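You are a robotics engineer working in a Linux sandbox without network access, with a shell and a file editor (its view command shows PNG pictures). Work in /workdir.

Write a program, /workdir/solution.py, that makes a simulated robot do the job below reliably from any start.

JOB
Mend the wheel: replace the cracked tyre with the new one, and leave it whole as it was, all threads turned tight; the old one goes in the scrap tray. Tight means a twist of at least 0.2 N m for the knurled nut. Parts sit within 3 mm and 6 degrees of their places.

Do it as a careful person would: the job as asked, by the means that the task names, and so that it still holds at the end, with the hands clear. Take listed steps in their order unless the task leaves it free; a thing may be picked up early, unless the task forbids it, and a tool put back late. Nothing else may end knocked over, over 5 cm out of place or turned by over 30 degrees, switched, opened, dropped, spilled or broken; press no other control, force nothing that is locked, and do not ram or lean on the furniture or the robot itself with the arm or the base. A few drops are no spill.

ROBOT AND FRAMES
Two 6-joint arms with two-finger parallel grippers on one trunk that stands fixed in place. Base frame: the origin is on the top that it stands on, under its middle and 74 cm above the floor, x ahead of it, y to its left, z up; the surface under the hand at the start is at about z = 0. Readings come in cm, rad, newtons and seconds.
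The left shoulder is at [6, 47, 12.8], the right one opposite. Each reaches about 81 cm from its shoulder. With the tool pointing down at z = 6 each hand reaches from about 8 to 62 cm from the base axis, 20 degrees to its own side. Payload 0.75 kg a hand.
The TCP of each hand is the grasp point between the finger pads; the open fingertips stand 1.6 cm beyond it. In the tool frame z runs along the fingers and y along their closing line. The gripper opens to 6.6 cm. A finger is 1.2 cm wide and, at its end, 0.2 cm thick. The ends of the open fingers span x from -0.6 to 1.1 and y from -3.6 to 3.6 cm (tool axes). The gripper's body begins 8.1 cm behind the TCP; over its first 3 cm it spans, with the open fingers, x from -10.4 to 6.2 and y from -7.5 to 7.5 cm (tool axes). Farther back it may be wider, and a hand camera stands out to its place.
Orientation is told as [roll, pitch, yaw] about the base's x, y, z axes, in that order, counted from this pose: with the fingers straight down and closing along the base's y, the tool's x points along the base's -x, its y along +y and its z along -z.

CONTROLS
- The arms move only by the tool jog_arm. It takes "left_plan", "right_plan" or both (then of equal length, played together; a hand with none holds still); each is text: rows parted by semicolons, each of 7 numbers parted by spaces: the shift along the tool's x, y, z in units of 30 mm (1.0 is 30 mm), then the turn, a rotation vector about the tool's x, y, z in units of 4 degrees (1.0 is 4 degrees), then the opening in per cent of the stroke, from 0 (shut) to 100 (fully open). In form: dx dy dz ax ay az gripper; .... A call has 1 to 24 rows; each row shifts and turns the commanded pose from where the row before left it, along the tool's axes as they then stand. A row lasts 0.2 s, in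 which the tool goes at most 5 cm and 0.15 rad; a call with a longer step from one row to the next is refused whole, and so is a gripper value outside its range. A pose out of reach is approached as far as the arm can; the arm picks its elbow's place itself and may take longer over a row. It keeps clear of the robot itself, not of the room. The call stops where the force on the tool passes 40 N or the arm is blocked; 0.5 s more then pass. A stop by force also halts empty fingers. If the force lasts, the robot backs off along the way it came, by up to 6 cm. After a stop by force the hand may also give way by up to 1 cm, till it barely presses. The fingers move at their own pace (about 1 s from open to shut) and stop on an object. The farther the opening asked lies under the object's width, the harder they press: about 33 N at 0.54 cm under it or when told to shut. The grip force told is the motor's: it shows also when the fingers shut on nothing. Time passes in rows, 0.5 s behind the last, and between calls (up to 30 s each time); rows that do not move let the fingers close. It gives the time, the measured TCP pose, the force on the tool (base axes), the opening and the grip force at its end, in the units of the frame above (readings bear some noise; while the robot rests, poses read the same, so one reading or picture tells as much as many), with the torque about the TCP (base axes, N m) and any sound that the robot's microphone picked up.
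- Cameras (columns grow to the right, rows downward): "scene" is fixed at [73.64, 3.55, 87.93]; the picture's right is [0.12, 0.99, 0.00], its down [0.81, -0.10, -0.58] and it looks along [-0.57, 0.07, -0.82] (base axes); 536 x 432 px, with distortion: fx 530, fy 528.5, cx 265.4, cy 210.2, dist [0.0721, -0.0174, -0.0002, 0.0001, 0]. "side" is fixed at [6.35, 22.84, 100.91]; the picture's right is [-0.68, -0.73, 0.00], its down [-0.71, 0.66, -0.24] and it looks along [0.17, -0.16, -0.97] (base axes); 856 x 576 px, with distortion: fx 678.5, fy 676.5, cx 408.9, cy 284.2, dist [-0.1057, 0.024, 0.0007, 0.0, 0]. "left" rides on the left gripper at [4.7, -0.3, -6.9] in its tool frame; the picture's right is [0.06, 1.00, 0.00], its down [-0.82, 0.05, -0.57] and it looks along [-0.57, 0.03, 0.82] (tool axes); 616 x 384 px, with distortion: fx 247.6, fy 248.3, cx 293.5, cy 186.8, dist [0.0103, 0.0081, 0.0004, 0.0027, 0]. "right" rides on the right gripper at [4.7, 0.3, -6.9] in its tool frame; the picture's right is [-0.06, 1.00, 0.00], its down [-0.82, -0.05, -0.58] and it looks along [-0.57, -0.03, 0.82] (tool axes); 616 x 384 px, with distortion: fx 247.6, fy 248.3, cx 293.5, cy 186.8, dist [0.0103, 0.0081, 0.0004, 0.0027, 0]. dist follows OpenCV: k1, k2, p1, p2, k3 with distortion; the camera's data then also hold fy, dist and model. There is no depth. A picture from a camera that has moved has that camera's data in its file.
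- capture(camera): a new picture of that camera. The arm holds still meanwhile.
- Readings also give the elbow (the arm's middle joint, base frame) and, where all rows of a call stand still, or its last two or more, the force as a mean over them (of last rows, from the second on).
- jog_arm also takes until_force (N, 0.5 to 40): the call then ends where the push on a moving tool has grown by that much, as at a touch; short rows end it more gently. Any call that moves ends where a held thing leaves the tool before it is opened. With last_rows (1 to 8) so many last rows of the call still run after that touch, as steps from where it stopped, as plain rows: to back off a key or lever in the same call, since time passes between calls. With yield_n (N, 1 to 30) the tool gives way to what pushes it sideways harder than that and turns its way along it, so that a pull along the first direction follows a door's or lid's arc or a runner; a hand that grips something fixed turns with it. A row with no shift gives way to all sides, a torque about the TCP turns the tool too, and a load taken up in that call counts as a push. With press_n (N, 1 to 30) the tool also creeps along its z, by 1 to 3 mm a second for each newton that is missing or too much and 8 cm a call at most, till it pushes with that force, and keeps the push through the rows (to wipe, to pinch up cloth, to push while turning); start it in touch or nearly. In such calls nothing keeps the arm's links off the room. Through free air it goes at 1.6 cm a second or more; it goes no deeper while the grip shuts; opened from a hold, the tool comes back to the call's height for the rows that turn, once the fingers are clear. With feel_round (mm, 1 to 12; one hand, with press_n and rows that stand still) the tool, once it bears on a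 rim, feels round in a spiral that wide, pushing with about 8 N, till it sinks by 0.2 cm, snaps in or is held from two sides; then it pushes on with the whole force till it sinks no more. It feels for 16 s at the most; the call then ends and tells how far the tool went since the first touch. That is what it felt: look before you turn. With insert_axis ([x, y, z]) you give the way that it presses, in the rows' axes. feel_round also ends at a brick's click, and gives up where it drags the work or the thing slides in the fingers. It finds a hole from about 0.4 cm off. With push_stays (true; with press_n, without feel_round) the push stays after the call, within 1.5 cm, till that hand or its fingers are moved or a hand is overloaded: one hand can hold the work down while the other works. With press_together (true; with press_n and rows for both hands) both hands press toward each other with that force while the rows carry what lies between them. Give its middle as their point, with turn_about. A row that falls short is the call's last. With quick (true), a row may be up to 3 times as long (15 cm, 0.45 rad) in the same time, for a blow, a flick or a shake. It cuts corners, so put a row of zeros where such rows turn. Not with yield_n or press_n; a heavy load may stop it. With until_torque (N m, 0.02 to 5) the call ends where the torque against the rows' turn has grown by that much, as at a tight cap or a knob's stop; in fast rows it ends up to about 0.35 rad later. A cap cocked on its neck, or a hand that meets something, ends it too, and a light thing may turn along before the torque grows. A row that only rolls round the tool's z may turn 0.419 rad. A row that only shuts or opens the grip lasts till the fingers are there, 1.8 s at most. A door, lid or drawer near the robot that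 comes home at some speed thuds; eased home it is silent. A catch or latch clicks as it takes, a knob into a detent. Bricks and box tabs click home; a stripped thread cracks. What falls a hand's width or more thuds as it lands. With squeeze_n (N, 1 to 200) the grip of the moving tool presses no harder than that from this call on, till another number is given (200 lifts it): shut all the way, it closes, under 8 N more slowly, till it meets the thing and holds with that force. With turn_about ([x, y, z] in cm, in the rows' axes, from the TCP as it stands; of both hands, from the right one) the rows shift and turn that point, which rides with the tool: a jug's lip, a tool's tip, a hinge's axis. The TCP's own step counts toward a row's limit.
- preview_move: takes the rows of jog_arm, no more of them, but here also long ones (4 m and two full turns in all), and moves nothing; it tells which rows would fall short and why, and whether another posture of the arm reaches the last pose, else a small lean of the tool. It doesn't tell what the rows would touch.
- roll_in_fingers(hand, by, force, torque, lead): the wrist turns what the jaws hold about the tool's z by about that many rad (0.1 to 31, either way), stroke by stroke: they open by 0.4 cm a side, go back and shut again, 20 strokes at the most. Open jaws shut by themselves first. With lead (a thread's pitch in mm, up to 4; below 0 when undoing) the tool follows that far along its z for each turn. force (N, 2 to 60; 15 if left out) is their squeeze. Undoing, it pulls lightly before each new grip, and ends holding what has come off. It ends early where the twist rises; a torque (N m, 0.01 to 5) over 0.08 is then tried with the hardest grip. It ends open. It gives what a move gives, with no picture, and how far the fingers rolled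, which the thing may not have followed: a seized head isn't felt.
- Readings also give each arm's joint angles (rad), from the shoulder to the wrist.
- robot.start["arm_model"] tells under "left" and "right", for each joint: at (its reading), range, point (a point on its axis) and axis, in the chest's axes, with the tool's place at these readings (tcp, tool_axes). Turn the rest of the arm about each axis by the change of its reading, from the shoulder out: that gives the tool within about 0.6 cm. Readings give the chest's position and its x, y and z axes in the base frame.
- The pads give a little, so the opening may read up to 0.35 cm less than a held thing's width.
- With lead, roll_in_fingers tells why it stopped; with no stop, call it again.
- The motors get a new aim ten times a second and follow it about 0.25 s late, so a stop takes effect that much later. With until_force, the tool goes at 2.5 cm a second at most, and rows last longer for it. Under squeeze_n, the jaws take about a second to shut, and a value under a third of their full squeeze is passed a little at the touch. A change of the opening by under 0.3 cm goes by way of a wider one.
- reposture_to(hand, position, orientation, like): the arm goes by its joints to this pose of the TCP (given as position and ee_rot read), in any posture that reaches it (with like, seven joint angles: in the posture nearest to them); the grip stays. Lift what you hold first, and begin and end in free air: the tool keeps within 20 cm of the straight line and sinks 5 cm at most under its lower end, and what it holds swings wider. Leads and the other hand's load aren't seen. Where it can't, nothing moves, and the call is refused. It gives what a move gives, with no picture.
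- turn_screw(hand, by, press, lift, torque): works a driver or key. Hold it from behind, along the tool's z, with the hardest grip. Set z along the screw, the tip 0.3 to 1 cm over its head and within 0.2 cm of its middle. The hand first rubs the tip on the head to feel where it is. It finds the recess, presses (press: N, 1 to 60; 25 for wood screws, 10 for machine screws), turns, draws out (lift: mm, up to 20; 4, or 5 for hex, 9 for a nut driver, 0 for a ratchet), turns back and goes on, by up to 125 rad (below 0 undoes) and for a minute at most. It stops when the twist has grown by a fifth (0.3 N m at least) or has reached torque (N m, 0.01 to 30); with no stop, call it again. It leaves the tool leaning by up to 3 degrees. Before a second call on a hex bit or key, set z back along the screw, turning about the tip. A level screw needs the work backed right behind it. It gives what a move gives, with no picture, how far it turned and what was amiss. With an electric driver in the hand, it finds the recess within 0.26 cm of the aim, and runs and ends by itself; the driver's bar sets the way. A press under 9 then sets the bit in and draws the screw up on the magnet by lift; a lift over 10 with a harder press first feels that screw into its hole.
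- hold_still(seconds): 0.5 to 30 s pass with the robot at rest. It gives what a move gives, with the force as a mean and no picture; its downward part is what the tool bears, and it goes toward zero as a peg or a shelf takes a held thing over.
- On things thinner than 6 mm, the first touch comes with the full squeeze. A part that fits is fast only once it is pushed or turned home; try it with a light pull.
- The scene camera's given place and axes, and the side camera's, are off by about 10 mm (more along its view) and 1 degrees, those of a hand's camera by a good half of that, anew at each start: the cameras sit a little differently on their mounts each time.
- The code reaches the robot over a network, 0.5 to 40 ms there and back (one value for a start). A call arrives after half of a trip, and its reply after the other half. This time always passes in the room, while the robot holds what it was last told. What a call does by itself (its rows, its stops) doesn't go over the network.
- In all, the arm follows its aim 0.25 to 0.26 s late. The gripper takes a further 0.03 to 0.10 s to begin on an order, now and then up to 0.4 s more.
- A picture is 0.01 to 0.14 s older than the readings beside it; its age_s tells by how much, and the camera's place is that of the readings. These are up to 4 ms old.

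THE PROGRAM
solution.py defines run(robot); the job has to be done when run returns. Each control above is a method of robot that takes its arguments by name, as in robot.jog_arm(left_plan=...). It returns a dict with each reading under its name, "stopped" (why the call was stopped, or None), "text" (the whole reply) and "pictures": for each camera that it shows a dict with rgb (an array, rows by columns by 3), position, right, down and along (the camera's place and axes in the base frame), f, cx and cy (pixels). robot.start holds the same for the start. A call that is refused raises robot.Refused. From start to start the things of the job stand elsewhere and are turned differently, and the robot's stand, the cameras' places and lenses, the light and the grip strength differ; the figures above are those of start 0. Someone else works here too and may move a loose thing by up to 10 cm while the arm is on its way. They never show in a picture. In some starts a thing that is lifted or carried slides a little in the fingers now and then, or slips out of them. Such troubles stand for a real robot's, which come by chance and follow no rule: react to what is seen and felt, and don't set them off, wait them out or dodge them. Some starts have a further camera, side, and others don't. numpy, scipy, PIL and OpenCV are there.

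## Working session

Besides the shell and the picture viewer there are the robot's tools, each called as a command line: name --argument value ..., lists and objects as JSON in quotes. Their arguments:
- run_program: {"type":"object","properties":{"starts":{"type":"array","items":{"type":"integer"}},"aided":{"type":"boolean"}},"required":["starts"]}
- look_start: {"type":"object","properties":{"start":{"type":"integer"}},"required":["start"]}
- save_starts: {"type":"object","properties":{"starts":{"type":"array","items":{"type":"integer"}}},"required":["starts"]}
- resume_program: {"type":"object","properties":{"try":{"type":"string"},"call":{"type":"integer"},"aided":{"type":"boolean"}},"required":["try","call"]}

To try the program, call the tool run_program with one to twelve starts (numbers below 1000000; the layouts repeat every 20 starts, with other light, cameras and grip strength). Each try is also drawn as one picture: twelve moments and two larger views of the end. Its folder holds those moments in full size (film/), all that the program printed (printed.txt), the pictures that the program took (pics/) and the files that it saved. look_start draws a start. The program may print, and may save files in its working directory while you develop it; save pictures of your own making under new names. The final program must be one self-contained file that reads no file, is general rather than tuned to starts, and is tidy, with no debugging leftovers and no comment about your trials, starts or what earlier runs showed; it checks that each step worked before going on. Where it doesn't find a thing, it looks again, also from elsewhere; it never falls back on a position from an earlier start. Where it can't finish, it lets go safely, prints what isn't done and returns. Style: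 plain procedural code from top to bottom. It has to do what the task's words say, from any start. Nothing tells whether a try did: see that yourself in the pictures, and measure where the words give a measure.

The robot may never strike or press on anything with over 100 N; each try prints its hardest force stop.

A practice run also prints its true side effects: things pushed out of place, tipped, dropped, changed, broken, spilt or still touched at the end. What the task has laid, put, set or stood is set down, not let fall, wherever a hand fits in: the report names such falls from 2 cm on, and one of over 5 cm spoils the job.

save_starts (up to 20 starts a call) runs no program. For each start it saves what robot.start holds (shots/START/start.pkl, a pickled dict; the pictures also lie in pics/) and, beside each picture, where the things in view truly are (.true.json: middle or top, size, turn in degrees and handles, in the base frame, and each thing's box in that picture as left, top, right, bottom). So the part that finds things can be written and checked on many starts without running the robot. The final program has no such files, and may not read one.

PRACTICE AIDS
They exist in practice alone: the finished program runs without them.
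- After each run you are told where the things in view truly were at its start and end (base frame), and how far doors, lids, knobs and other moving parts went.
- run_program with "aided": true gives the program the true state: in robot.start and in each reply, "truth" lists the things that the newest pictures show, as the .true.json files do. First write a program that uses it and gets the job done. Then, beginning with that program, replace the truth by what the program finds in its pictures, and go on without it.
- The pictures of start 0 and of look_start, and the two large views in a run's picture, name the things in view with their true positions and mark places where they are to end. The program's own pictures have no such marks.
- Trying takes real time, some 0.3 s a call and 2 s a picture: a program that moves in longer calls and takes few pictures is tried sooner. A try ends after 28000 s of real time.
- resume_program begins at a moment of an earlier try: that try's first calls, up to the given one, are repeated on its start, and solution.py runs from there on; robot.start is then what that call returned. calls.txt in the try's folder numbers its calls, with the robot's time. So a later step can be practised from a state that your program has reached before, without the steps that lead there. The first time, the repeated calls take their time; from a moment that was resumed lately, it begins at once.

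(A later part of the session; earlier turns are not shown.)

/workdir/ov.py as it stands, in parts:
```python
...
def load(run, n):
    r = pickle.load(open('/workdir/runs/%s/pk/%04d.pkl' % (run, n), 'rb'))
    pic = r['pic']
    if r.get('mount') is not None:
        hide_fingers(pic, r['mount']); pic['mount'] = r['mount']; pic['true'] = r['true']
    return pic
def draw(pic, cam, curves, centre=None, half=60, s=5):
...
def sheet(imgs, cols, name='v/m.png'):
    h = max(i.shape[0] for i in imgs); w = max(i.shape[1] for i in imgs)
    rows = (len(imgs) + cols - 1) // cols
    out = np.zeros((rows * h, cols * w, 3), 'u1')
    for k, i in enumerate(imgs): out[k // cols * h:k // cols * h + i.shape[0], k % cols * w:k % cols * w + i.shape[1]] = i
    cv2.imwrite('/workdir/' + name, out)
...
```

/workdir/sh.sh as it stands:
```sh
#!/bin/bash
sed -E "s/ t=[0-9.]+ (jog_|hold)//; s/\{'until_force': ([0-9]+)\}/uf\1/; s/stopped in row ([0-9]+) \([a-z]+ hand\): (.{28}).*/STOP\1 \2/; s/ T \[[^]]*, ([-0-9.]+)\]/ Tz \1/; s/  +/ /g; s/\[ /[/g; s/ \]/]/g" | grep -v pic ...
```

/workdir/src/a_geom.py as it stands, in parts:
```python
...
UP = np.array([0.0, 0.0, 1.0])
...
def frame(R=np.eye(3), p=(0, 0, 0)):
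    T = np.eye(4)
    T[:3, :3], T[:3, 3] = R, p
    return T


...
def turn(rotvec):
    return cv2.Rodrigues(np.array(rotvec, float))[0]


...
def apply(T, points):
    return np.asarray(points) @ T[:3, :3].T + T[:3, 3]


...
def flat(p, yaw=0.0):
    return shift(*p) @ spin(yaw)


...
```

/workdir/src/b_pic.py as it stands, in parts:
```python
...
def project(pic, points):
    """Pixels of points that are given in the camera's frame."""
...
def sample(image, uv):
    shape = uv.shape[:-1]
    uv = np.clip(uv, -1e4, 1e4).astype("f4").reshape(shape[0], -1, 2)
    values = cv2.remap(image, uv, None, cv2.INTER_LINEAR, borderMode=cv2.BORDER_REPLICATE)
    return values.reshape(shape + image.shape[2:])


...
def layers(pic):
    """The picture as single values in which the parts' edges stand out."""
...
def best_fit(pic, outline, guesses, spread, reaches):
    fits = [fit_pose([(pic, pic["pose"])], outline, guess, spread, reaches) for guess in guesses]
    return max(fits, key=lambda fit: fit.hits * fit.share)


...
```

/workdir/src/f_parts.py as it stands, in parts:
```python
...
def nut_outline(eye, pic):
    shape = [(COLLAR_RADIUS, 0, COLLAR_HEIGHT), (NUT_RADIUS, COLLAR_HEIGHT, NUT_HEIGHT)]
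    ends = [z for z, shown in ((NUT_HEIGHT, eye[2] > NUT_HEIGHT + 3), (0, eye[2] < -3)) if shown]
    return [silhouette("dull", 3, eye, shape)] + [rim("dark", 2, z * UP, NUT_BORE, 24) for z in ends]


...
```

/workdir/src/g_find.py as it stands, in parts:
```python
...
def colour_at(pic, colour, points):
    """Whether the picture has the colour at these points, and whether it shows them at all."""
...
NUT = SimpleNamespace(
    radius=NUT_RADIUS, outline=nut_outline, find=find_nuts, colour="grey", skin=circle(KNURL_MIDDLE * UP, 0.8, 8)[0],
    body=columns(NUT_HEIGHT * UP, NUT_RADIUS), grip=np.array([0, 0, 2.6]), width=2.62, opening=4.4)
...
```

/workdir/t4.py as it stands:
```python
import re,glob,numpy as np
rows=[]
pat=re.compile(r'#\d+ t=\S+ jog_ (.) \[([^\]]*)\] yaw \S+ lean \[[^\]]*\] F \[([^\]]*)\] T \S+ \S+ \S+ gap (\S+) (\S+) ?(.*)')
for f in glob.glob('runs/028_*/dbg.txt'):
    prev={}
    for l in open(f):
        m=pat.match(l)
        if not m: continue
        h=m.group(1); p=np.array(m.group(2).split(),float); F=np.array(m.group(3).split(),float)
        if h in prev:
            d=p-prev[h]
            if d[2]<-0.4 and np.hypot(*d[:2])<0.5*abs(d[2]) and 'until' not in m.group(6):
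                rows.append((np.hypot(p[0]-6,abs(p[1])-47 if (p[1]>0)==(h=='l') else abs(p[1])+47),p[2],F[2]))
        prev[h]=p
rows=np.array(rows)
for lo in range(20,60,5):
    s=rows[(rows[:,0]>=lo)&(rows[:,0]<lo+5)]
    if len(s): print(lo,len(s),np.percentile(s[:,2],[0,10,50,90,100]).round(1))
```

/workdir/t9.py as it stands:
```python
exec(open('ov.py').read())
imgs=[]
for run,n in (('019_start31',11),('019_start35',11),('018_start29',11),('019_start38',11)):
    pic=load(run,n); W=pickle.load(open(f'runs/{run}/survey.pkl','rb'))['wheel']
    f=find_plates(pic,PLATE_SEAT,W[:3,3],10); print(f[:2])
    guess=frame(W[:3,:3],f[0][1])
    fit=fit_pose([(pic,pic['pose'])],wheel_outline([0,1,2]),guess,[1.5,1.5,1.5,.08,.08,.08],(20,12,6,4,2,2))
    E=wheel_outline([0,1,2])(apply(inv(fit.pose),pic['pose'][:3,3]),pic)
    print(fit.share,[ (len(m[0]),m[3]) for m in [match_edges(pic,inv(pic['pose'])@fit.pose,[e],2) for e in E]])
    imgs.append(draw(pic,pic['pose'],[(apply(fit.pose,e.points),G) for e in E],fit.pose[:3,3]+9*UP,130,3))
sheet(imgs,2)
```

```bash
cd /workdir && wc -l t9.py t10.py t11.py && head -50 t11.py; ls exp; grep -B3 -A25 "ASTRAY" runs/034_start10/dbg.txt | ./sh.sh 200 | head -70
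```

```text
  11 t9.py
  29 t10.py
  19 t11.py
  59 total
exec(open('ov.py').read())
imgs=[]
for n in (36,39,45,47,88,91,97,99,141,144,150,152):
    pic=load('009_start7',n); pic['pose']=pic['mount']
    guess=inv(hand_pose(2.6*UP,0))
    fit=best_fit(pic,nut_outline,[guess],[.3,.1,.4,.05,.2,.001],(10,6,3,2,2))
    print(n,fit.hits,'%.2f'%fit.share,dg(untwist(inv(guess)@fit.pose)), dg(np.sqrt(np.diag(inv(fit.info[:5,:5])))[[0,1,2,3,4,4]]))
    E=nut_outline(apply(inv(fit.pose),pic['pose'][:3,3]),pic)
    imgs.append(draw(pic,pic['pose'],[(apply(fit.pose,e.points),G) for e in E],apply(fit.pose,1.8*UP),65,3))
for n,P in ((50,[12,16,0]),(52,[12,16,0]),(102,[12,22,0]),(104,[12,22,0]),(155,[8,19,0]),(157,[8,19,0])):
    pic=load('009_start7',n); pic['pose']=pic['true']@pic['mount']
    f=find_nuts(pic,0,np.array(P,float),12); print(n,[('%.2f'%a,b[:2]) for a,b in f])
    for a,b in f[:4]:
        fit=best_fit(pic,nut_outline,[flat(b)],[.3,.3,.3,.02,.02,.001],(6,3,2,2))
        print('   ',fit.hits,'%.2f'%fit.share,dg(untwist(fit.pose)))
        if a==f[0][0]:
            E=nut_outline(apply(inv(fit.pose),pic['pose'][:3,3]),pic)
            imgs.append(draw(pic,pic['pose'],[(apply(fit.pose,e.points),G) for e in E],apply(fit.pose,1.8*UP),65,3))
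sheet(imgs,5)
base.py
cfg.py
common.py
dr.py
e1.py
e10.py
e11.py
e2.py
e3.py
e4.py
e5.py
e6.py
e7.py
e8.py
e9.py
fr.py
ins.py
s1.py
st.py
sv.py
tq.py
tq2.py
 held nut 62 0.91 [0.02 0.02 0.01 -0.67 0.8 -0.02] tilt 1.1
#455 r [27.91 -37.23 15.53] yaw -14.1 lean [-0.8 0.1] F [0.4 0.7 -3.] Tz -0.03 gap 0.02 25.9 heard: thud
 ASTRAY nut [('new tyre', [21.5, -4.4, 7.3], -86.0, 0), ('clamp pla', [21.4, -4.4, 9.9], -90.0, 0), ('knurled n', [25.5, -4.5, 10.7], 44.0, 0), ('knurled n', [41.3, 35.0, 1.4], 149.0, 0), ('knurled n'
#457 r [27.93 -37.21 15.65] yaw -14.1 lean [-0.8 0.1] F [-0.5 0.1 -2.6] Tz -0.02 gap 4.45 0.1 
#458 r [27.94 -37.21 15.67] yaw -14.1 lean [-0.9 0.2] F [-0.3 0.2 -2.7] Tz -0.02 gap 4.45 0.1 
STATE drop458 after call 458
 SEARCH nut [('new tyre', [21.5, -4.4, 7.3], -86.0, 0), ('clamp pla', [21.4, -4.4, 9.9], -90.0, 0), ('knurled n', [25.5, -4.5, 10.7], 44.0, 0), ('knurled n', [41.3, 35.0, 1.4], 149.0, 0), ('knurled n'
#460 r [25.17 -38.45 20.21] yaw 23.3 lean [0.1 -0.1] F [0.8 0.4 -2.6] Tz -0.05 gap 6.58 0.0 
 cand 0 0.86 [27.9 -37.3 0.] 76 0.85 [27.8 -37.34 0.] tilt 0.2
 cand 0 0.53 [36.54 -23.86 0.] 39 0.32 [37.75 -25.28 1.31] tilt 90.0
 cand 0 0.53 [36.78 -21.94 0.] 49 0.43 [36.66 -23.14 1.31] tilt 90.0
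 cand 0 0.51 [37.02 -31.06 0.] 36 0.30 [37.14 -28.93 0.81] tilt 72.2
 cand 0 0.51 [52.62 -30.7 0.] 36 0.31 [53.05 -30.31 0.06] tilt 0.1
 cand 0 0.49 [24.18 -15.82 0.] 38 0.34 [25.03 -13.41 1.28] tilt 90.1
 found nut 76 0.85 [27.8 -37.34 0.] tilt 0.2
 grip right [27.79 -37.34 2.6] yaw 0 lean 0 18.6
#462 r [27.7 -37.24 16.11] yaw 0.3 lean [-0.3 -0.1] F [0.8 -0.5 1.8] Tz -0.01 gap 4.41 0.1 
 cand 0 0.85 [27.92 -37.34 0.] 87 0.97 [27.84 -37.29 -0.03] tilt 0.3
 cand 0 0.53 [37.88 -30.98 0.] 15 0.00 [37.97 -30.64 0.] tilt 0.0
 cand 0 0.34 [36.56 -30.98 0.] 14 0.00 [35.45 -30.51 0.81] tilt 72.2
 cand 0 0.32 [27.92 -36.14 0.] 25 0.00 [29.65 -37.39 1.31] tilt 90.0
 cand 0 0.31 [26.72 -37.22 0.] 50 0.41 [29.3 -37.3 1.29] tilt 90.0
 cand 0 0.29 [29.12 -37.22 0.] 29 0.24 [28.58 -38.79 1.34] tilt 90.2
 found nut 87 0.97 [27.84 -37.29 -0.03] tilt 0.3
 grip right [27.83 -37.28 2.57] yaw -11 lean 0 18.4
#464 r [27.73 -37.3 15.87] yaw -11.2 lean [0.5 0.1] F [3.8 1.7 0.9] Tz 0.02 gap 4.41 0.0 
```

```bash
cd /workdir && grep -B12 -A45 "ASTRAY" runs/034_start13/dbg.txt | ./sh.sh 200 | grep -v "cand\|down" | head -60; echo; grep -B22 -A50 "ASTRAY" runs/034_start17/dbg.txt | ./sh.sh 200 | grep -v " down" | head -80
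```

```text
#46 r [29.91 -0.81 12.47] yaw -133.9 lean [-0. -0.1] F [-3.2 -6.2 -0.2] Tz -0.02 gap 2.56 10.0 {'squeeze_n': 12} 
#47 r [29.94 -0.75 12.38] yaw -87.3 lean [-0. -0.] F [-1.6 -5.4 -1.9] Tz 0.0 gap 4.36 0.0 
#48 r [29.95 -0.75 12.35] yaw 68.6 lean [0.1 0.1] F [0.2 1.3 3.5] Tz 0.0 gap 2.63 10.2 {'squeeze_n': 12} 
#49 r [29.95 -0.75 12.35] yaw 69.1 lean [0. -0.] F [-0.6 -0.9 0.4] Tz 0.01 gap 2.57 31.5 {'squeeze_n': 200} 
 held nut 62 0.94 [0.06 -0.03 -0.1 0.69 1.08 0.] tilt 1.3
#51 r [29.93 -0.71 14.1] yaw 69.3 lean [-0. 0.] F [-3.7 -9.2 -2.6] Tz 0.01 gap 2.57 31.7 uf12 
 held nut 62 0.94 [-0. -0. 0.01 0.08 0.07 -0.] tilt 1.4
#53 r [29.93 -0.76 16.02] yaw 69.4 lean [0. 0.1] F [-3.9 -8.3 -4.4] Tz -0.04 gap 2.57 31.3 
#54 r [32.92 -19.1 16.29] yaw 45.2 lean [0.2 2.] F [3.5 4.4 0.6] Tz 0.02 gap 2.57 31.5 
#55 r [33.08 -18.98 5.99] yaw 45.1 lean [0.4 1.2] F [1.3 3. 0.9] Tz 0.02 gap 0.03 23.9 STOP6 the held thing left the tool
 ASTRAY nut [('new tyre', [22.1, -28.6, 1.5], 105.0, 0), ('clamp pla', [31.5, 5.5, 9.9], -90.0, 0), ('knurled n', [35.5, 5.5, 10.7], -90.0, 0), ('knurled n', [29.5, 9.0, 10.7], -90.0, 0), ('knurled n'
#57 r [33.09 -19.09 5.98] yaw 45.2 lean [0.5 0.9] F [-0.3 -0.5 0.4] Tz -0.02 gap 4.44 0.1 
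#58 r [33.09 -19.09 5.98] yaw 45.2 lean [0.5 0.9] F [0.1 -0.4 0.1] Tz -0.02 gap 4.44 0.0 
STATE drop58 after call 58
 SEARCH nut [('new tyre', [22.1, -28.6, 1.5], 105.0, 0), ('clamp pla', [31.5, 5.5, 9.9], -90.0, 0), ('knurled n', [35.5, 5.5, 10.7], -90.0, 0), ('knurled n', [29.5, 9.0, 10.7], -90.0, 0), ('knurled n'
#60 r [32.99 -19.05 15.81] yaw 45.3 lean [0.4 1.2] F [0.5 1.5 -1.4] Tz -0.01 gap 4.44 0.1 
#61 r [31.17 -21.37 19.93] yaw 51.7 lean [-0.2 -0.1] F [0.7 0.4 -3.5] Tz 0.01 gap 6.58 0.1 
 found nut 109 0.96 [20.39 -12.61 0.85] tilt 72.7
 grip right [21.35 -14.73 2.4] yaw 114 lean 35 -1.6
#63 r [21.55 -14.46 16.37] yaw 114.1 lean [0.5 0.1] F [-1. -1.2 1.1] Tz 0.0 gap 4.4 0.1 
 found nut 118 0.98 [20.37 -12.45 0.84] tilt 72.7
 grip right [21.33 -14.57 2.39] yaw 114 lean 35 -1.6
#65 r [22.12 -16.85 15.85] yaw 114.5 lean [-13.8 29.6] F [2.4 4.4 0.5] Tz 0.08 gap 4.4 0.0 
#66 r [22.29 -16.63 5.67] yaw 114.7 lean [-13.5 30.1] F [0.7 0.4 2.9] Tz 0.08 gap 4.4 0.1 
 see nut 75 0.84 [20.52 -12.66 0.81] tilt 72.6
#68 r [22.32 -16.55 5.22] yaw 113.9 lean [-13.2 30.1] F [1.2 0.4 1.6] Tz 0.11 gap 4.4 0.0 
#69 r [21.37 -14.8 2.29] yaw 113.3 lean [-13.1 30.1] F [-2.2 -3. 1.1] Tz 0.1 gap 4.4 0.1 uf10 
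 see nut 20 0.00 [20.52 -12.63 0.77] tilt 72.6
 grip right [21.65 -15.23 2.02] yaw -66 lean 35 -7.2
#71 r [21.13 -14.97 15.84] yaw 113.5 lean [-13.2 29.8] F [0.1 0.8 -2.8] Tz -0.1 gap 4.4 0.0 
#72 r [21.43 -14.92 15.83] yaw 53.7 lean [0.4 -0.3] F [-0.8 -4.6 -2.] Tz 0.0 gap 4.4 0.0 
#73 r [21.41 -15.06 15.94] yaw -6.0 lean [-0.1 -0.2] F [1.9 5.4 -0.3] Tz 0.0 gap 4.4 0.0 
#74 r [21.62 -15.3 15.95] yaw -66.0 lean [0.1 -0.] F [0.6 3.1 -1.3] Tz 0.0 gap 4.4 0.0 
 found nut 86 0.87 [20.27 -12.43 0.83] tilt 71.9

#205 l [52.16 46.17 16.02] yaw 0.4 lean [-0.5 -0.6] F [0.7 -0.8 -2.9] Tz -0.01 gap 4.02 0.1 
#206 l [31.01 35.19 19.99] yaw -29.0 lean [1.2 0.7] F [3.8 -1.6 1.1] Tz 0.01 gap 6.58 0.0 
 tray 105 1.00 [30.6 35.1 -0.22 0.1 -0.03 0.45] [0.02 0.01]
#208 l [21.82 6.4 15.36] yaw -89.5 lean [0. 1.1] F [-1.1 5.2 -1.7] Tz 0.0 gap 3.81 0.0 
#209 l [21.79 6.26 11.7] yaw -89.5 lean [0.3 0.] F [0.5 -2.5 2.] Tz -0.03 gap 3.81 0.0 
#210 l [21.78 6.48 11.28] yaw -89.6 lean [-0.1 0.2] F [1.7 -6.1 0.8] Tz 0.03 gap 3.81 0.0 
#211 l [21.82 6.59 7.9] yaw -89.7 lean [-0.1 -0.] F [0.4 -1. 1.6] Tz 0.0 gap 3.81 0.0 uf10 
#212 l [21.97 6.43 7.82] yaw -89.2 lean [0.4 -0.4] F [-1.2 1.4 1.5] Tz -0.01 gap 3.81 0.1 
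#213 l [21.9 6.45 7.69] yaw -89.6 lean [0.1 -0.3] F [-0.7 3.3 -0.3] Tz -0.02 gap 3.81 0.1 
#214 l [21.69 6.58 7.72] yaw -89.5 lean [-0.2 0.4] F [-1.2 6.1 -0.9] Tz 0.01 gap 3.81 0.1 
#215 l [21.77 6.47 7.85] yaw -89.6 lean [-0. 0.] F [1. -1.8 -1.1] Tz 0.01 gap 3.81 0.0 
#216 l [21.84 6.34 7.87] yaw -89.3 lean [0.1 -0.3] F [1. -3.5 -0.5] Tz -0.01 gap 1.98 32.7 {'squeeze_n': 200} 
 held cracked tyre 44 1.00 [0.04 -0.06 -0.03 -0.28 0.45 0.] tilt 0.5
#218 l [21.85 6.24 8.66] yaw -89.0 lean [-0.1 0.1] F [-0.6 1.8 -6.] Tz 0.01 gap 1.98 32.5 uf15 
#219 l [21.88 6.35 9.26] yaw -89.3 lean [0. -0.1] F [0.7 -2.9 -6.1] Tz 0.0 gap 1.98 32.6 uf15 
#220 l [21.82 6.52 10.14] yaw -89.4 lean [-0.1 0.2] F [1.3 -2.1 -6.1] Tz -0.01 gap 1.98 33.1 uf15 
#221 l [21.89 6.33 11.22] yaw -89.4 lean [0.3 -0.5] F [0.1 -0.9 -5.9] Tz -0.03 gap 1.98 32.9 uf15 
 held cracked tyre 44 1.00 [-0.02 -0. 0.01 0.17 -0.21 -0.] tilt 0.2
#223 l [22. 6.19 16.4] yaw -89.2 lean [0.5 -1.] F [0.6 -0.4 -2.7] Tz 0.0 gap 0.0 25.9 
 ASTRAY cracked tyre [('new tyre', [26.7, -24.8, 1.5], -143.0, 0), ('clamp pla', [51.0, 44.3, 1.1], -30.0, 0), ('knurled n', [47.0, 33.0, 1.4], 146.0, 0), ('knurled n', [37.3, 17.5, 1.4], -133.0, 0), 
#225 l [21.89 6.16 16.53] yaw -89.2 lean [0.8 -1.2] F [1.2 -3.2 -0.5] Tz -0.01 gap 3.79 0.1 
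#226 l [21.89 6.15 16.56] yaw -89.2 lean [0.8 -1.2] F [1.4 -3.1 -0.6] Tz -0.03 gap 3.79 0.1 
STATE drop226 after call 226
 SEARCH cracked tyre [('new tyre', [26.7, -24.8, 1.5], -143.0, 0), ('clamp pla', [51.0, 44.3, 1.1], -30.0, 0), ('knurled n', [47.0, 33.0, 1.4], 146.0, 0), ('knurled n', [37.3, 17.5, 1.4], -133.0, 0), 
#228 l [27.34 9.36 19.41] yaw -62.9 lean [-0.6 0.6] F [0.3 0. -1.2] Tz 0.02 gap 6.57 0.1 
 cand 3 0.40 [28.61 8.43 0.] 67 0.42 [28.47 8.68 2.43] tilt 23.5
 cand 6 0.80 [28.36 7.18 0.] 150 1.00 [28.49 7.01 5.78] tilt 0.3
 found cracked tyre 150 1.00 [28.49 7.01 5.78] tilt 0.3
#230 l [21.88 6.42 16.19] yaw -89.2 lean [0.3 -0.] F [0.5 -0.6 1.] Tz 0.01 gap 3.78 0.0 
#231 l [21.81 6.3 11.78] yaw -89.8 lean [0.1 -0.3] F [0.4 -1.4 2.1] Tz -0.02 gap 3.78 0.1 
#232 l [21.77 6.5 11.35] yaw -89.6 lean [-0.2 -0.1] F [0.2 -1.1 3.1] Tz -0.03 gap 3.78 0.0 
#233 l [21.82 6.63 7.84] yaw -89.5 lean [-0.1 -0.1] F [0.2 -1.1 2.1] Tz 0.02 gap 3.78 0.1 uf10 
#234 l [21.87 6.66 7.65] yaw -89.3 lean [-0.1 0.4] F [-1.3 5. -0.5] Tz -0.01 gap 3.78 0.1 
#235 l [21.81 6.49 7.85] yaw -89.3 lean [0. 0.3] F [-0.1 -2. -1.2] Tz -0.02 gap 3.78 0.2 
#236 l [21.89 6.41 7.89] yaw -88.5 lean [0. -0.] F [1.1 -2.5 0.3] Tz 0.06 gap 1.93 33.3 {'squeeze_n': 200} 
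 held cracked tyre 45 1.00 [-0.09 -0.04 -0.02 -0.34 0.53 -0.] tilt 0.4
#238 l [21.88 6.43 8.35] yaw -88.4 lean [-0.1 0.4] F [-0.3 1.7 -6.5] Tz 0.06 gap 1.92 32.9 uf15 
#239 l [21.86 6.43 9.08] yaw -88.1 lean [-0.2 0.4] F [-0.8 0.8 -8.6] Tz 0.14 gap 1.9 33.1 uf15 
 NOTE binds 0.14
#240 l [21.85 6.4 9.27] yaw -88.0 lean [-0. -0.] F [1.7 -5.9 -3.7] Tz 0.12 gap 1.9 33.1 
#241 l [21.9 6.58 10.11] yaw -89.0 lean [0.1 -0.3] F [0.3 -0.2 -6.4] Tz 0.1 gap 1.9 33.0 uf15 
#242 l [21.9 6.57 11.31] yaw -89.2 lean [0. -0.4] F [-0.1 -2.2 -6.7] Tz 0.02 gap 1.9 32.4 uf15 
 held cracked tyre 44 1.00 [-0.1 0. 0.01 0.29 -0.62 0.] tilt 0.4
#244 l [21.89 6.63 16.25] yaw -89.1 lean [0.3 -0.8] F [0.2 -0.9 -6.2] Tz 0.01 gap 1.9 32.7 
#245 l [28.57 18.33 16.48] yaw -24.9 lean [-0.4 -1.1] F [3.4 -5.2 -1.9] Tz 0.0 gap 1.9 33.1 
#246 l [35.39 30.62 16.02] yaw 44.9 lean [-0.3 -0.6] F [3.9 -2.1 -2.2] Tz -0.04 gap 1.9 33.0 
#247 l [35.51 30.39 6.5] yaw 44.8 lean [-0.1 -0.6] F [0.1 0.4 -0.9] Tz -0.01 gap 1.9 33.3 
 held cracked tyre 42 0.95 [-0.02 -0.01 0.05 0.46 -0.1 0.] tilt 0.6
 tray 19 1.00 [30.39 34.98 -0. 0.04 0.01 0.36] [0.03 0.01]
#250 l [35.19 30.38 5.9] yaw 45.3 lean [-0.6 0.1] F [0.2 -1.5 -0.4] Tz 0.01 gap 1.9 33.5 
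#251 l [35.16 30.43 5.75] yaw 44.7 lean [-0.6 0.1] F [-0.3 0.4 -0.6] Tz -0.01 gap 1.9 33.3 
#252 l [35.13 30.46 5.45] yaw 44.7 lean [-0.6 0.] F [0.4 0. -0.9] Tz 0.01 gap 1.9 33.3 
#253 l [35.11 30.47 5.17] yaw 44.7 lean [-0.6 0.] F [-0.1 -0.6 -0.5] Tz -0.04 gap 1.9 33.0 
#254 l [35.12 30.46 4.87] yaw 44.7 lean [-0.6 0.] F [1.1 -0.7 -1.] Tz -0.03 gap 1.9 33.2 
#255 l [35.12 30.46 4.55] yaw 44.7 lean [-0.6 0.1] F [0.4 -0.2 0.2] Tz -0.07 gap 1.9 33.2 
#256 l [35.1 30.47 4.24] yaw 44.7 lean [-0.6 0.1] F [0.6 -0.4 -1.5] Tz -0.03 gap 1.9 33.4 
#257 l [35.08 30.52 3.88] yaw 44.7 lean [-0.6 0.] F [0.6 0.1 -0.3] Tz -0.03 gap 1.9 33.0 
#258 l [35.14 30.58 3.61] yaw 44.7 lean [-0.6 0.] F [-1.1 -0.2 -0.9] Tz -0.02 gap 1.9 32.8 
```

```bash
cd /workdir && awk '/^#74 /,/STATE off1/' runs/034_start13/dbg.txt | ./sh.sh 170 | grep -v "cand\| down" | head -70; cat > t12.py <<'EOF'
from ov import *
import glob
ims=[]
for f in sorted(glob.glob('runs/034_start13/pk/*.pkl')):
    n=int(f[-8:-4])
    if 60<n<125:
        p=load('034_start13',n); im=p['rgb'][...,::-1].copy(); cv2.putText(im,str(n),(5,20),0,0.7,Y,2); ims.append(im[:260,110:500])
sheet(ims,5)
EOF
python3 t12.py
```

```text
#74 r [21.62 -15.3 15.95] yaw -66.0 lean [0.1 -0.] F [0.6 3.1 -1.3] Tz 0.0 gap 4.4 0.0 
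 found nut 86 0.87 [20.27 -12.43 0.83] tilt 71.9
 grip right [21.42 -14.99 2.07] yaw -66 lean 35 -7.2
#76 r [22.46 -17.11 16.15] yaw -66.0 lean [-13.4 30.3] F [1.8 3.5 -0.3] Tz 0.03 gap 4.4 0.1 
#77 r [22.26 -17.11 5.29] yaw -65.8 lean [-13.6 30.] F [-0.4 -0.3 2.1] Tz -0.06 gap 4.4 0.1 
 see nut 103 0.90 [20.49 -12.62 0.94] tilt 72.5
#79 r [22.3 -17.01 4.98] yaw -66.5 lean [-13.5 30.7] F [0.2 -0.1 1.8] Tz 0.07 gap 4.4 0.1 
#80 r [21.73 -15.12 2.21] yaw -67.3 lean [-12.7 31.] F [-1. -1.4 0.9] Tz 0.11 gap 4.4 0.2 uf10 
 see nut 70 0.00 [20.46 -12.6 0.84] tilt 72.5
 grip right [21.41 -14.75 2.5] yaw 113 lean 35 -7.6
#82 r [21.64 -15.23 15.73] yaw -67.1 lean [-12.8 30.6] F [-0.3 0.5 -2.4] Tz -0.12 gap 4.4 0.0 
#83 r [21.61 -15.06 15.81] yaw -7.3 lean [0. -0.2] F [-1.8 -3.9 -1.9] Tz 0.02 gap 4.4 0.1 
#84 r [21.43 -14.9 15.77] yaw 53.0 lean [0.1 -0.2] F [-0.8 -3.3 -1.3] Tz 0.01 gap 4.4 0.1 
#85 r [21.42 -14.75 15.97] yaw 113.4 lean [-0. -0.] F [-1.6 -3.7 -1.7] Tz 0.02 gap 4.4 0.1 
 found nut 116 0.99 [20.39 -12.47 0.87] tilt 72.8
 grip right [21.34 -14.6 2.42] yaw 114 lean 35 -7.7
#87 r [22.17 -16.56 16.1] yaw 114.4 lean [-13.6 30.1] F [2.1 3.2 1.5] Tz 0.1 gap 4.4 0.0 
#88 r [22.26 -16.68 5.81] yaw 113.9 lean [-13.6 30.] F [-0.7 -0.4 0.3] Tz -0.01 gap 4.4 0.1 
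 see nut 76 0.85 [20.46 -12.64 0.81] tilt 72.9
#90 r [22.38 -16.63 5.11] yaw 114.4 lean [-13.6 29.8] F [-0.2 -0.7 1.7] Tz 0.13 gap 4.4 0.0 
#91 r [21.37 -14.76 2.28] yaw 115.3 lean [-14.3 30.] F [-2.8 -3.3 2.2] Tz 0.14 gap 4.4 0.0 uf10 
 see nut 26 0.00 [20.49 -12.65 0.78] tilt 73.0
 grip right [21.44 -14.75 2.35] yaw 115 lean 35 -13.8
#93 r [21.32 -14.85 15.84] yaw 115.3 lean [-14. 29.9] F [-0.1 -0.4 -4.1] Tz -0.08 gap 4.4 0.0 
#94 r [21.39 -14.73 15.93] yaw 115.0 lean [0. -0.] F [-1. -3.6 -1.5] Tz 0.02 gap 4.4 0.3 
 found nut 116 0.99 [20.38 -12.48 0.88] tilt 72.5
 grip right [21.34 -14.6 2.44] yaw 114 lean 35 -13.6
#96 r [22.21 -16.63 16.26] yaw 115.0 lean [-13.5 29.7] F [2.6 4.2 0.8] Tz 0.06 gap 4.4 0.0 
#97 r [22.22 -16.55 5.65] yaw 114.0 lean [-13.9 30.3] F [-0.1 -0.1 2.3] Tz 0.16 gap 4.4 0.1 
 see nut 76 0.85 [20.51 -12.68 0.81] tilt 72.4
#99 r [22.3 -16.62 5.31] yaw 113.9 lean [-13.1 29.8] F [1.4 -0.6 2.] Tz 0.06 gap 4.4 0.0 
#100 r [21.51 -14.96 2.33] yaw 113.9 lean [-13. 30.] F [-1.2 -2.4 1.5] Tz 0.12 gap 4.4 0.1 uf10 
 see nut 24 0.00 [20.52 -12.65 0.76] tilt 72.4
 grip right [21.64 -15.26 2.03] yaw -66 lean 35 -12.9
#102 r [21.38 -15.12 15.75] yaw 113.7 lean [-12.9 29.7] F [-0.2 -0.9 -2.5] Tz -0.09 gap 4.4 0.0 
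#103 r [21.39 -15.04 15.79] yaw 53.9 lean [0.3 -0.2] F [-0.9 -4. -1.4] Tz 0.02 gap 4.4 0.1 
#104 r [21.59 -15.1 15.97] yaw -6.6 lean [-0.1 0.2] F [1.6 4.3 -1.2] Tz -0.03 gap 4.4 0.0 
#105 r [21.62 -15.29 16.02] yaw -66.3 lean [-0.2 -0.] F [2.4 3.9 0.9] Tz 0.01 gap 4.4 0.0 
 found nut 87 0.89 [20.25 -12.45 0.83] tilt 71.9
 grip right [21.42 -15. 2.06] yaw -65 lean 35 -13.4
#107 r [22.39 -17.08 16.08] yaw -65.5 lean [-13.8 30.3] F [3.2 3.3 1.1] Tz 0.08 gap 4.4 0.0 
#108 r [22.45 -17.12 5.39] yaw -65.2 lean [-14. 29.7] F [1.4 1.2 2.7] Tz 0.09 gap 4.4 0.1 
 see nut 105 0.91 [20.45 -12.63 0.95] tilt 72.4
#110 r [22.4 -17.06 5.01] yaw -66.5 lean [-13.3 30.4] F [0.5 -0.3 2.5] Tz 0.09 gap 4.4 0.1 
#111 r [21.44 -15.27 2.1] yaw -66.1 lean [-13.4 30.6] F [-0.8 -2.5 2.1] Tz 0.13 gap 4.4 0.0 uf10 
 see nut 67 0.72 [20.45 -12.64 0.87] tilt 72.7
#113 r [21.52 -15.16 2.1] yaw -65.1 lean [-13.9 30.2] F [-3.7 -3.4 1.3] Tz -0.13 gap 4.4 0.1 
#114 r [21.63 -15.1 2.08] yaw -65.4 lean [-14. 30.6] F [0.9 0.4 1.8] Tz 0.01 gap 4.4 0.1 
#115 r [21.63 -15.15 2.05] yaw -65.4 lean [-14. 30.7] F [0.8 0.1 1.2] Tz 0.06 gap 4.4 0.0 
#116 r [21.64 -15.24 2.] yaw -65.6 lean [-14. 30.5] F [-0.5 -0.1 2.2] Tz -0.12 gap 2.59 32.9 {'squeeze_n': 200} 
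 held nut 37 0.60 [0.1 0.06 0.05 -1.07 -0.45 0.55] tilt 36.2
 held nut 37 0.60 [0.1 0.06 0.05 -1.07 -0.45 0.55] tilt 36.2
#118 r [21.64 -15.42 15.76] yaw -66.0 lean [-14.2 29.9] F [1. 1.3 -2.1] Tz -0.01 gap 2.59 33.1 
#119 r [27.42 -17.16 15.95] yaw -26.0 lean [-0.2 0.] F [-2.2 -3.9 -1.5] Tz 0.0 gap 2.59 33.5 
#120 r [32.81 -19.09 16.07] yaw 15.7 lean [32.9 7.7] F [1.8 4.5 0.1] Tz -0.11 gap 2.59 32.8 
#121 r [32.86 -18.89 7.03] yaw 16.3 lean [33.1 8.] F [0.2 1.9 1.5] Tz -0.13 gap 2.59 33.4 
 held nut 47 0.73 [0.01 -0.03 -0.04 0.44 1.75 -0.28] tilt 37.9
#123 r [32.77 -19.01 4.06] yaw 15.7 lean [33.9 8.8] F [0. 1.1 1.4] Tz -0.14 gap 2.59 32.6 
#124 r [32.74 -19.04 3.77] yaw 15.9 lean [34.3 8.9] F [0.8 0.5 1.9] Tz -0.05 gap 2.59 32.7 
#125 r [32.75 -19.11 3.54] yaw 15.8 lean [34.4 8.8] F [0.4 0. 2.5] Tz -0.1 gap 2.59 33.0 
#126 r [32.64 -19.03 3.27] yaw 15.9 lean [34.2 9.1] F [0.6 1.3 2.5] Tz -0.12 gap 2.59 33.4 
#127 r [32.72 -18.98 3.07] yaw 15.9 lean [34.5 9.2] F [-0.5 0.4 4.3] Tz -0.13 gap 2.59 33.2 
#128 r [32.8 -18.86 3.04] yaw 16.1 lean [34.8 9.5] F [-2.2 -1.4 10.9] Tz -0.13 gap 2.59 33.3 
#129 r [32.76 -18.81 3.07] yaw 16.0 lean [35. 10.1] F [2.7 3.4 -1.4] Tz -0.15 gap 2.59 32.7 
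#130 r [32.77 -18.7 3.12] yaw 15.7 lean [35.1 10.3] F [2.2 2.7 -1.] Tz 0.01 gap 4.36 0.1 
#131 r [30.05 -19.69 6.52] yaw 15.8 lean [35. 10.] F [1.7 3.3 -2.7] Tz 0.11 gap 4.36 0.1 
 found nut 112 0.96 [33.03 -18.73 0.01] tilt 0.6
STATE off1 after call 132
```

View /workdir/v/m.png

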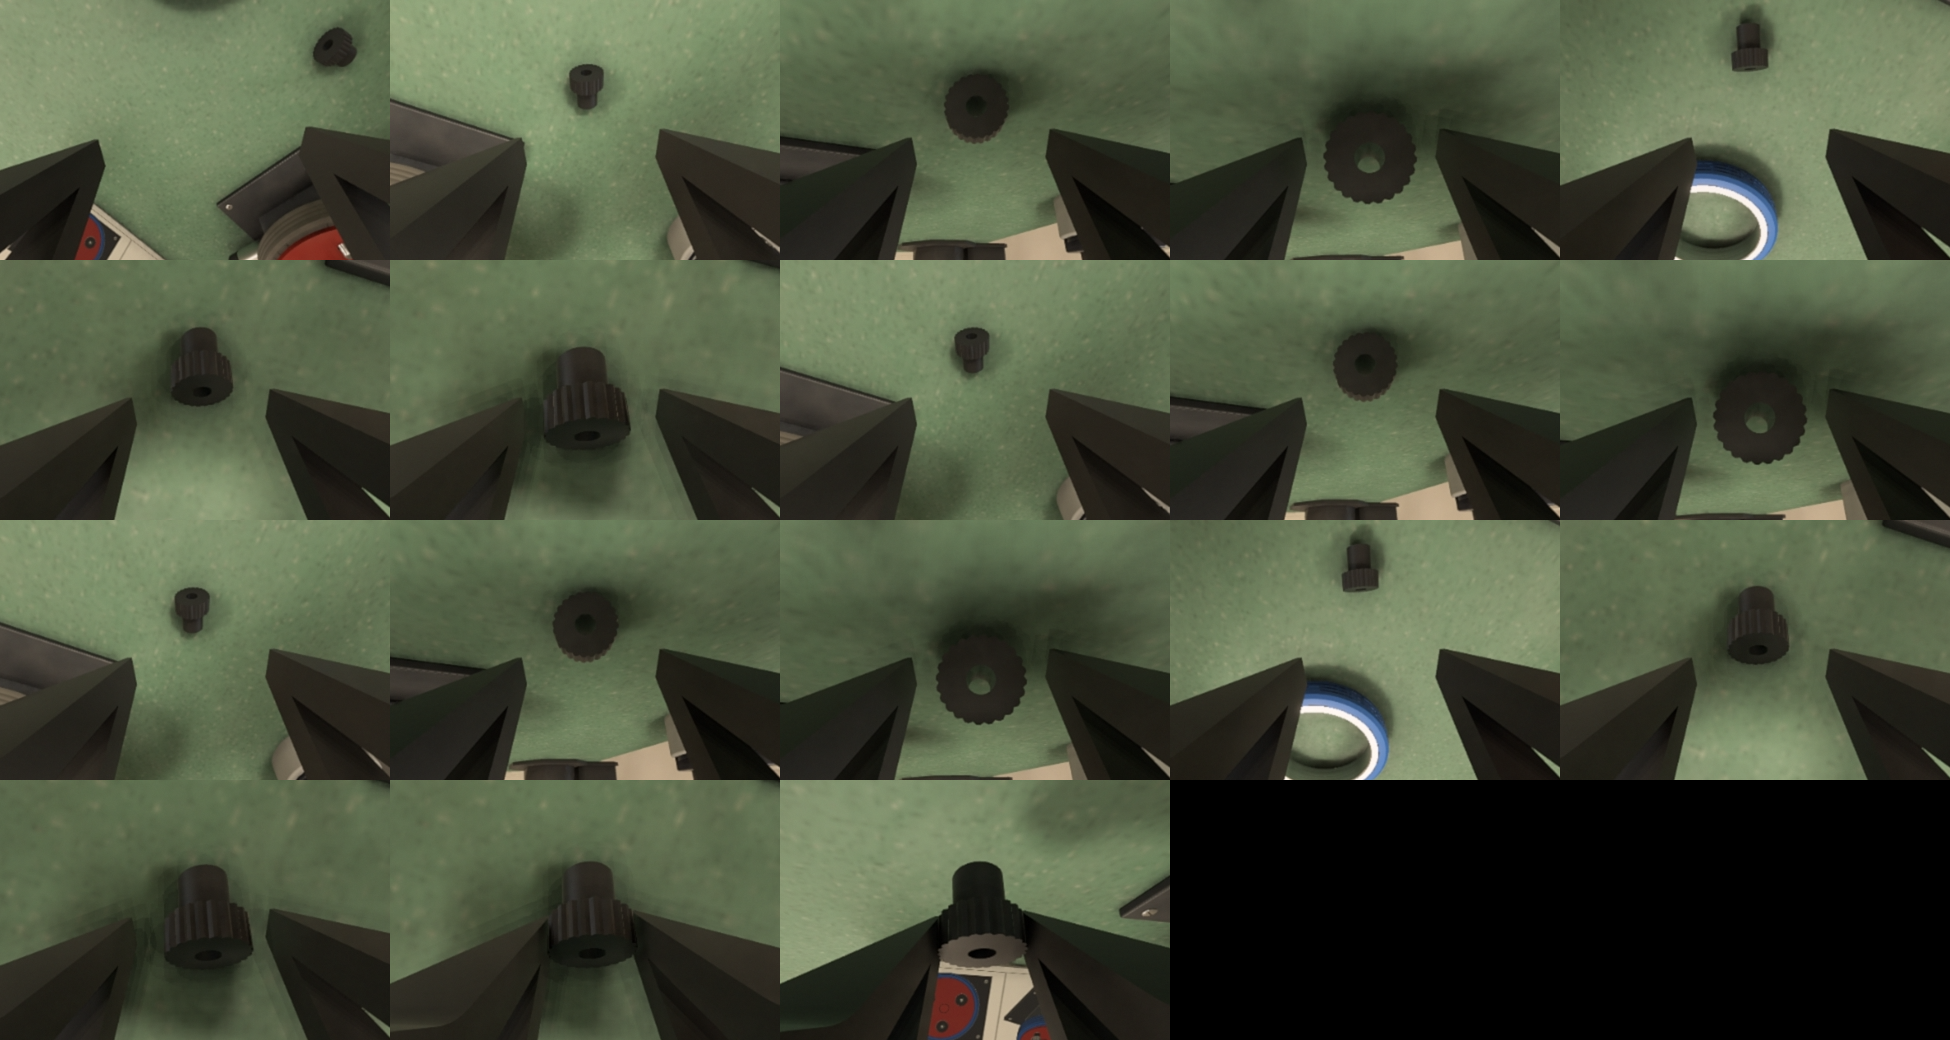

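```bash
cd /workdir && cat > t13.py <<'EOF'
from ov import *
ims=[]
cases=[('034_start13',70,[20.52,-12.66,0.81],114),('034_start13',81,[20.49,-12.62,0.94],114),('034_start13',92,[20.46,-12.64,.81],114),('034_start13',112,[20.45,-12.63,.95],114),('033_start9',74,[45.35,41.94,0],None)]
for run,n,p,yaw in cases:
    pic=load(run,n)
    g=flat(p) if yaw is None else flat(p,np.radians(yaw+180))@frame(turn([0,np.radians(72.5),0]))
    fit=best_fit(pic,nut_outline,[g],[.3,.3,.3,.025,.025,.1],(10,6,3,2,2))
    col,sh=colour_at(pic,'grey',apply(fit.pose,NUT.skin))
    print(n,fit.hits,'%.2f'%fit.share,col,sh,[colour_at(pic,c,apply(fit.pose,NUT.skin))[0].sum() for c in ('red','orange','table','blue')])
    print(sample(pic['rgb'],project(pic,apply(inv(pic['pose']),apply(fit.pose,NUT.skin)))).tolist())
    E=nut_outline(apply(inv(fit.pose),pic['pose'][:3,3]),pic)
    q=dict(pic); q['rgb']=np.clip(pic['rgb']*2.0,0,255).astype('u1')
    ims.append(draw(q,pic['pose'],[(apply(fit.pose,e.points),G) for e in E],apply(fit.pose,1.8*UP),70,3))
    q['rgb']=np.repeat(np.clip(-layers(pic)['dull']*10,0,255).astype('u1')[...,None],3,2)
    ims.append(draw(q,pic['pose'],[],apply(fit.pose,1.8*UP),70,3))
sheet(ims,4)
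EOF
python3 t13.py
```

```text
70 22 0.31 [1. 1. 1. 1. 1. 1. 1. 1.] [1. 1. 1. 1. 1. 1. 1. 1.] [np.float32(0.0), np.float32(0.0), np.float32(0.0), np.float32(0.0)]
[[33, 30, 25], [37, 34, 28], [40, 37, 31], [44, 40, 33], [43, 39, 32], [38, 34, 29], [35, 32, 26], [37, 34, 28]]
81 72 0.77 [0.    0.122 1.    1.    1.    1.    0.    0.   ] [1. 1. 1. 1. 1. 1. 1. 1.] [np.float32(0.0), np.float32(0.0), np.float32(0.0), np.float32(0.0)]
[[30, 32, 24], [27, 29, 22], [31, 26, 19], [34, 29, 23], [40, 38, 32], [34, 30, 23], [24, 26, 19], [29, 31, 23]]
92 24 0.33 [1. 1. 1. 1. 1. 1. 1. 1.] [1. 1. 1. 1. 1. 1. 1. 1.] [np.float32(0.0), np.float32(0.0), np.float32(0.0), np.float32(0.0)]
[[32, 30, 24], [34, 33, 26], [43, 39, 32], [45, 41, 35], [43, 40, 33], [38, 35, 29], [34, 31, 25], [33, 30, 25]]
112 67 0.72 [0.    0.663 1.    1.    1.    1.    1.    0.533] [1. 1. 1. 1. 1. 1. 1. 1.] [np.float32(0.0), np.float32(0.0), np.float32(0.0), np.float32(0.0)]
[[25, 27, 20], [24, 25, 18], [39, 34, 27], [30, 26, 20], [37, 34, 30], [30, 26, 21], [22, 23, 17], [26, 27, 20]]
74 94 0.97 [1. 1. 1. 1. 1. 1. 1. 1.] [1. 1. 1. 1. 1. 1. 1. 1.] [np.float32(0.0), np.float32(0.0), np.float32(0.0), np.float32(0.0)]
[[59, 56, 51], [57, 54, 48], [56, 53, 48], [59, 55, 50], [61, 58, 52], [64, 60, 55], [66, 63, 58], [65, 62, 57]]
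```

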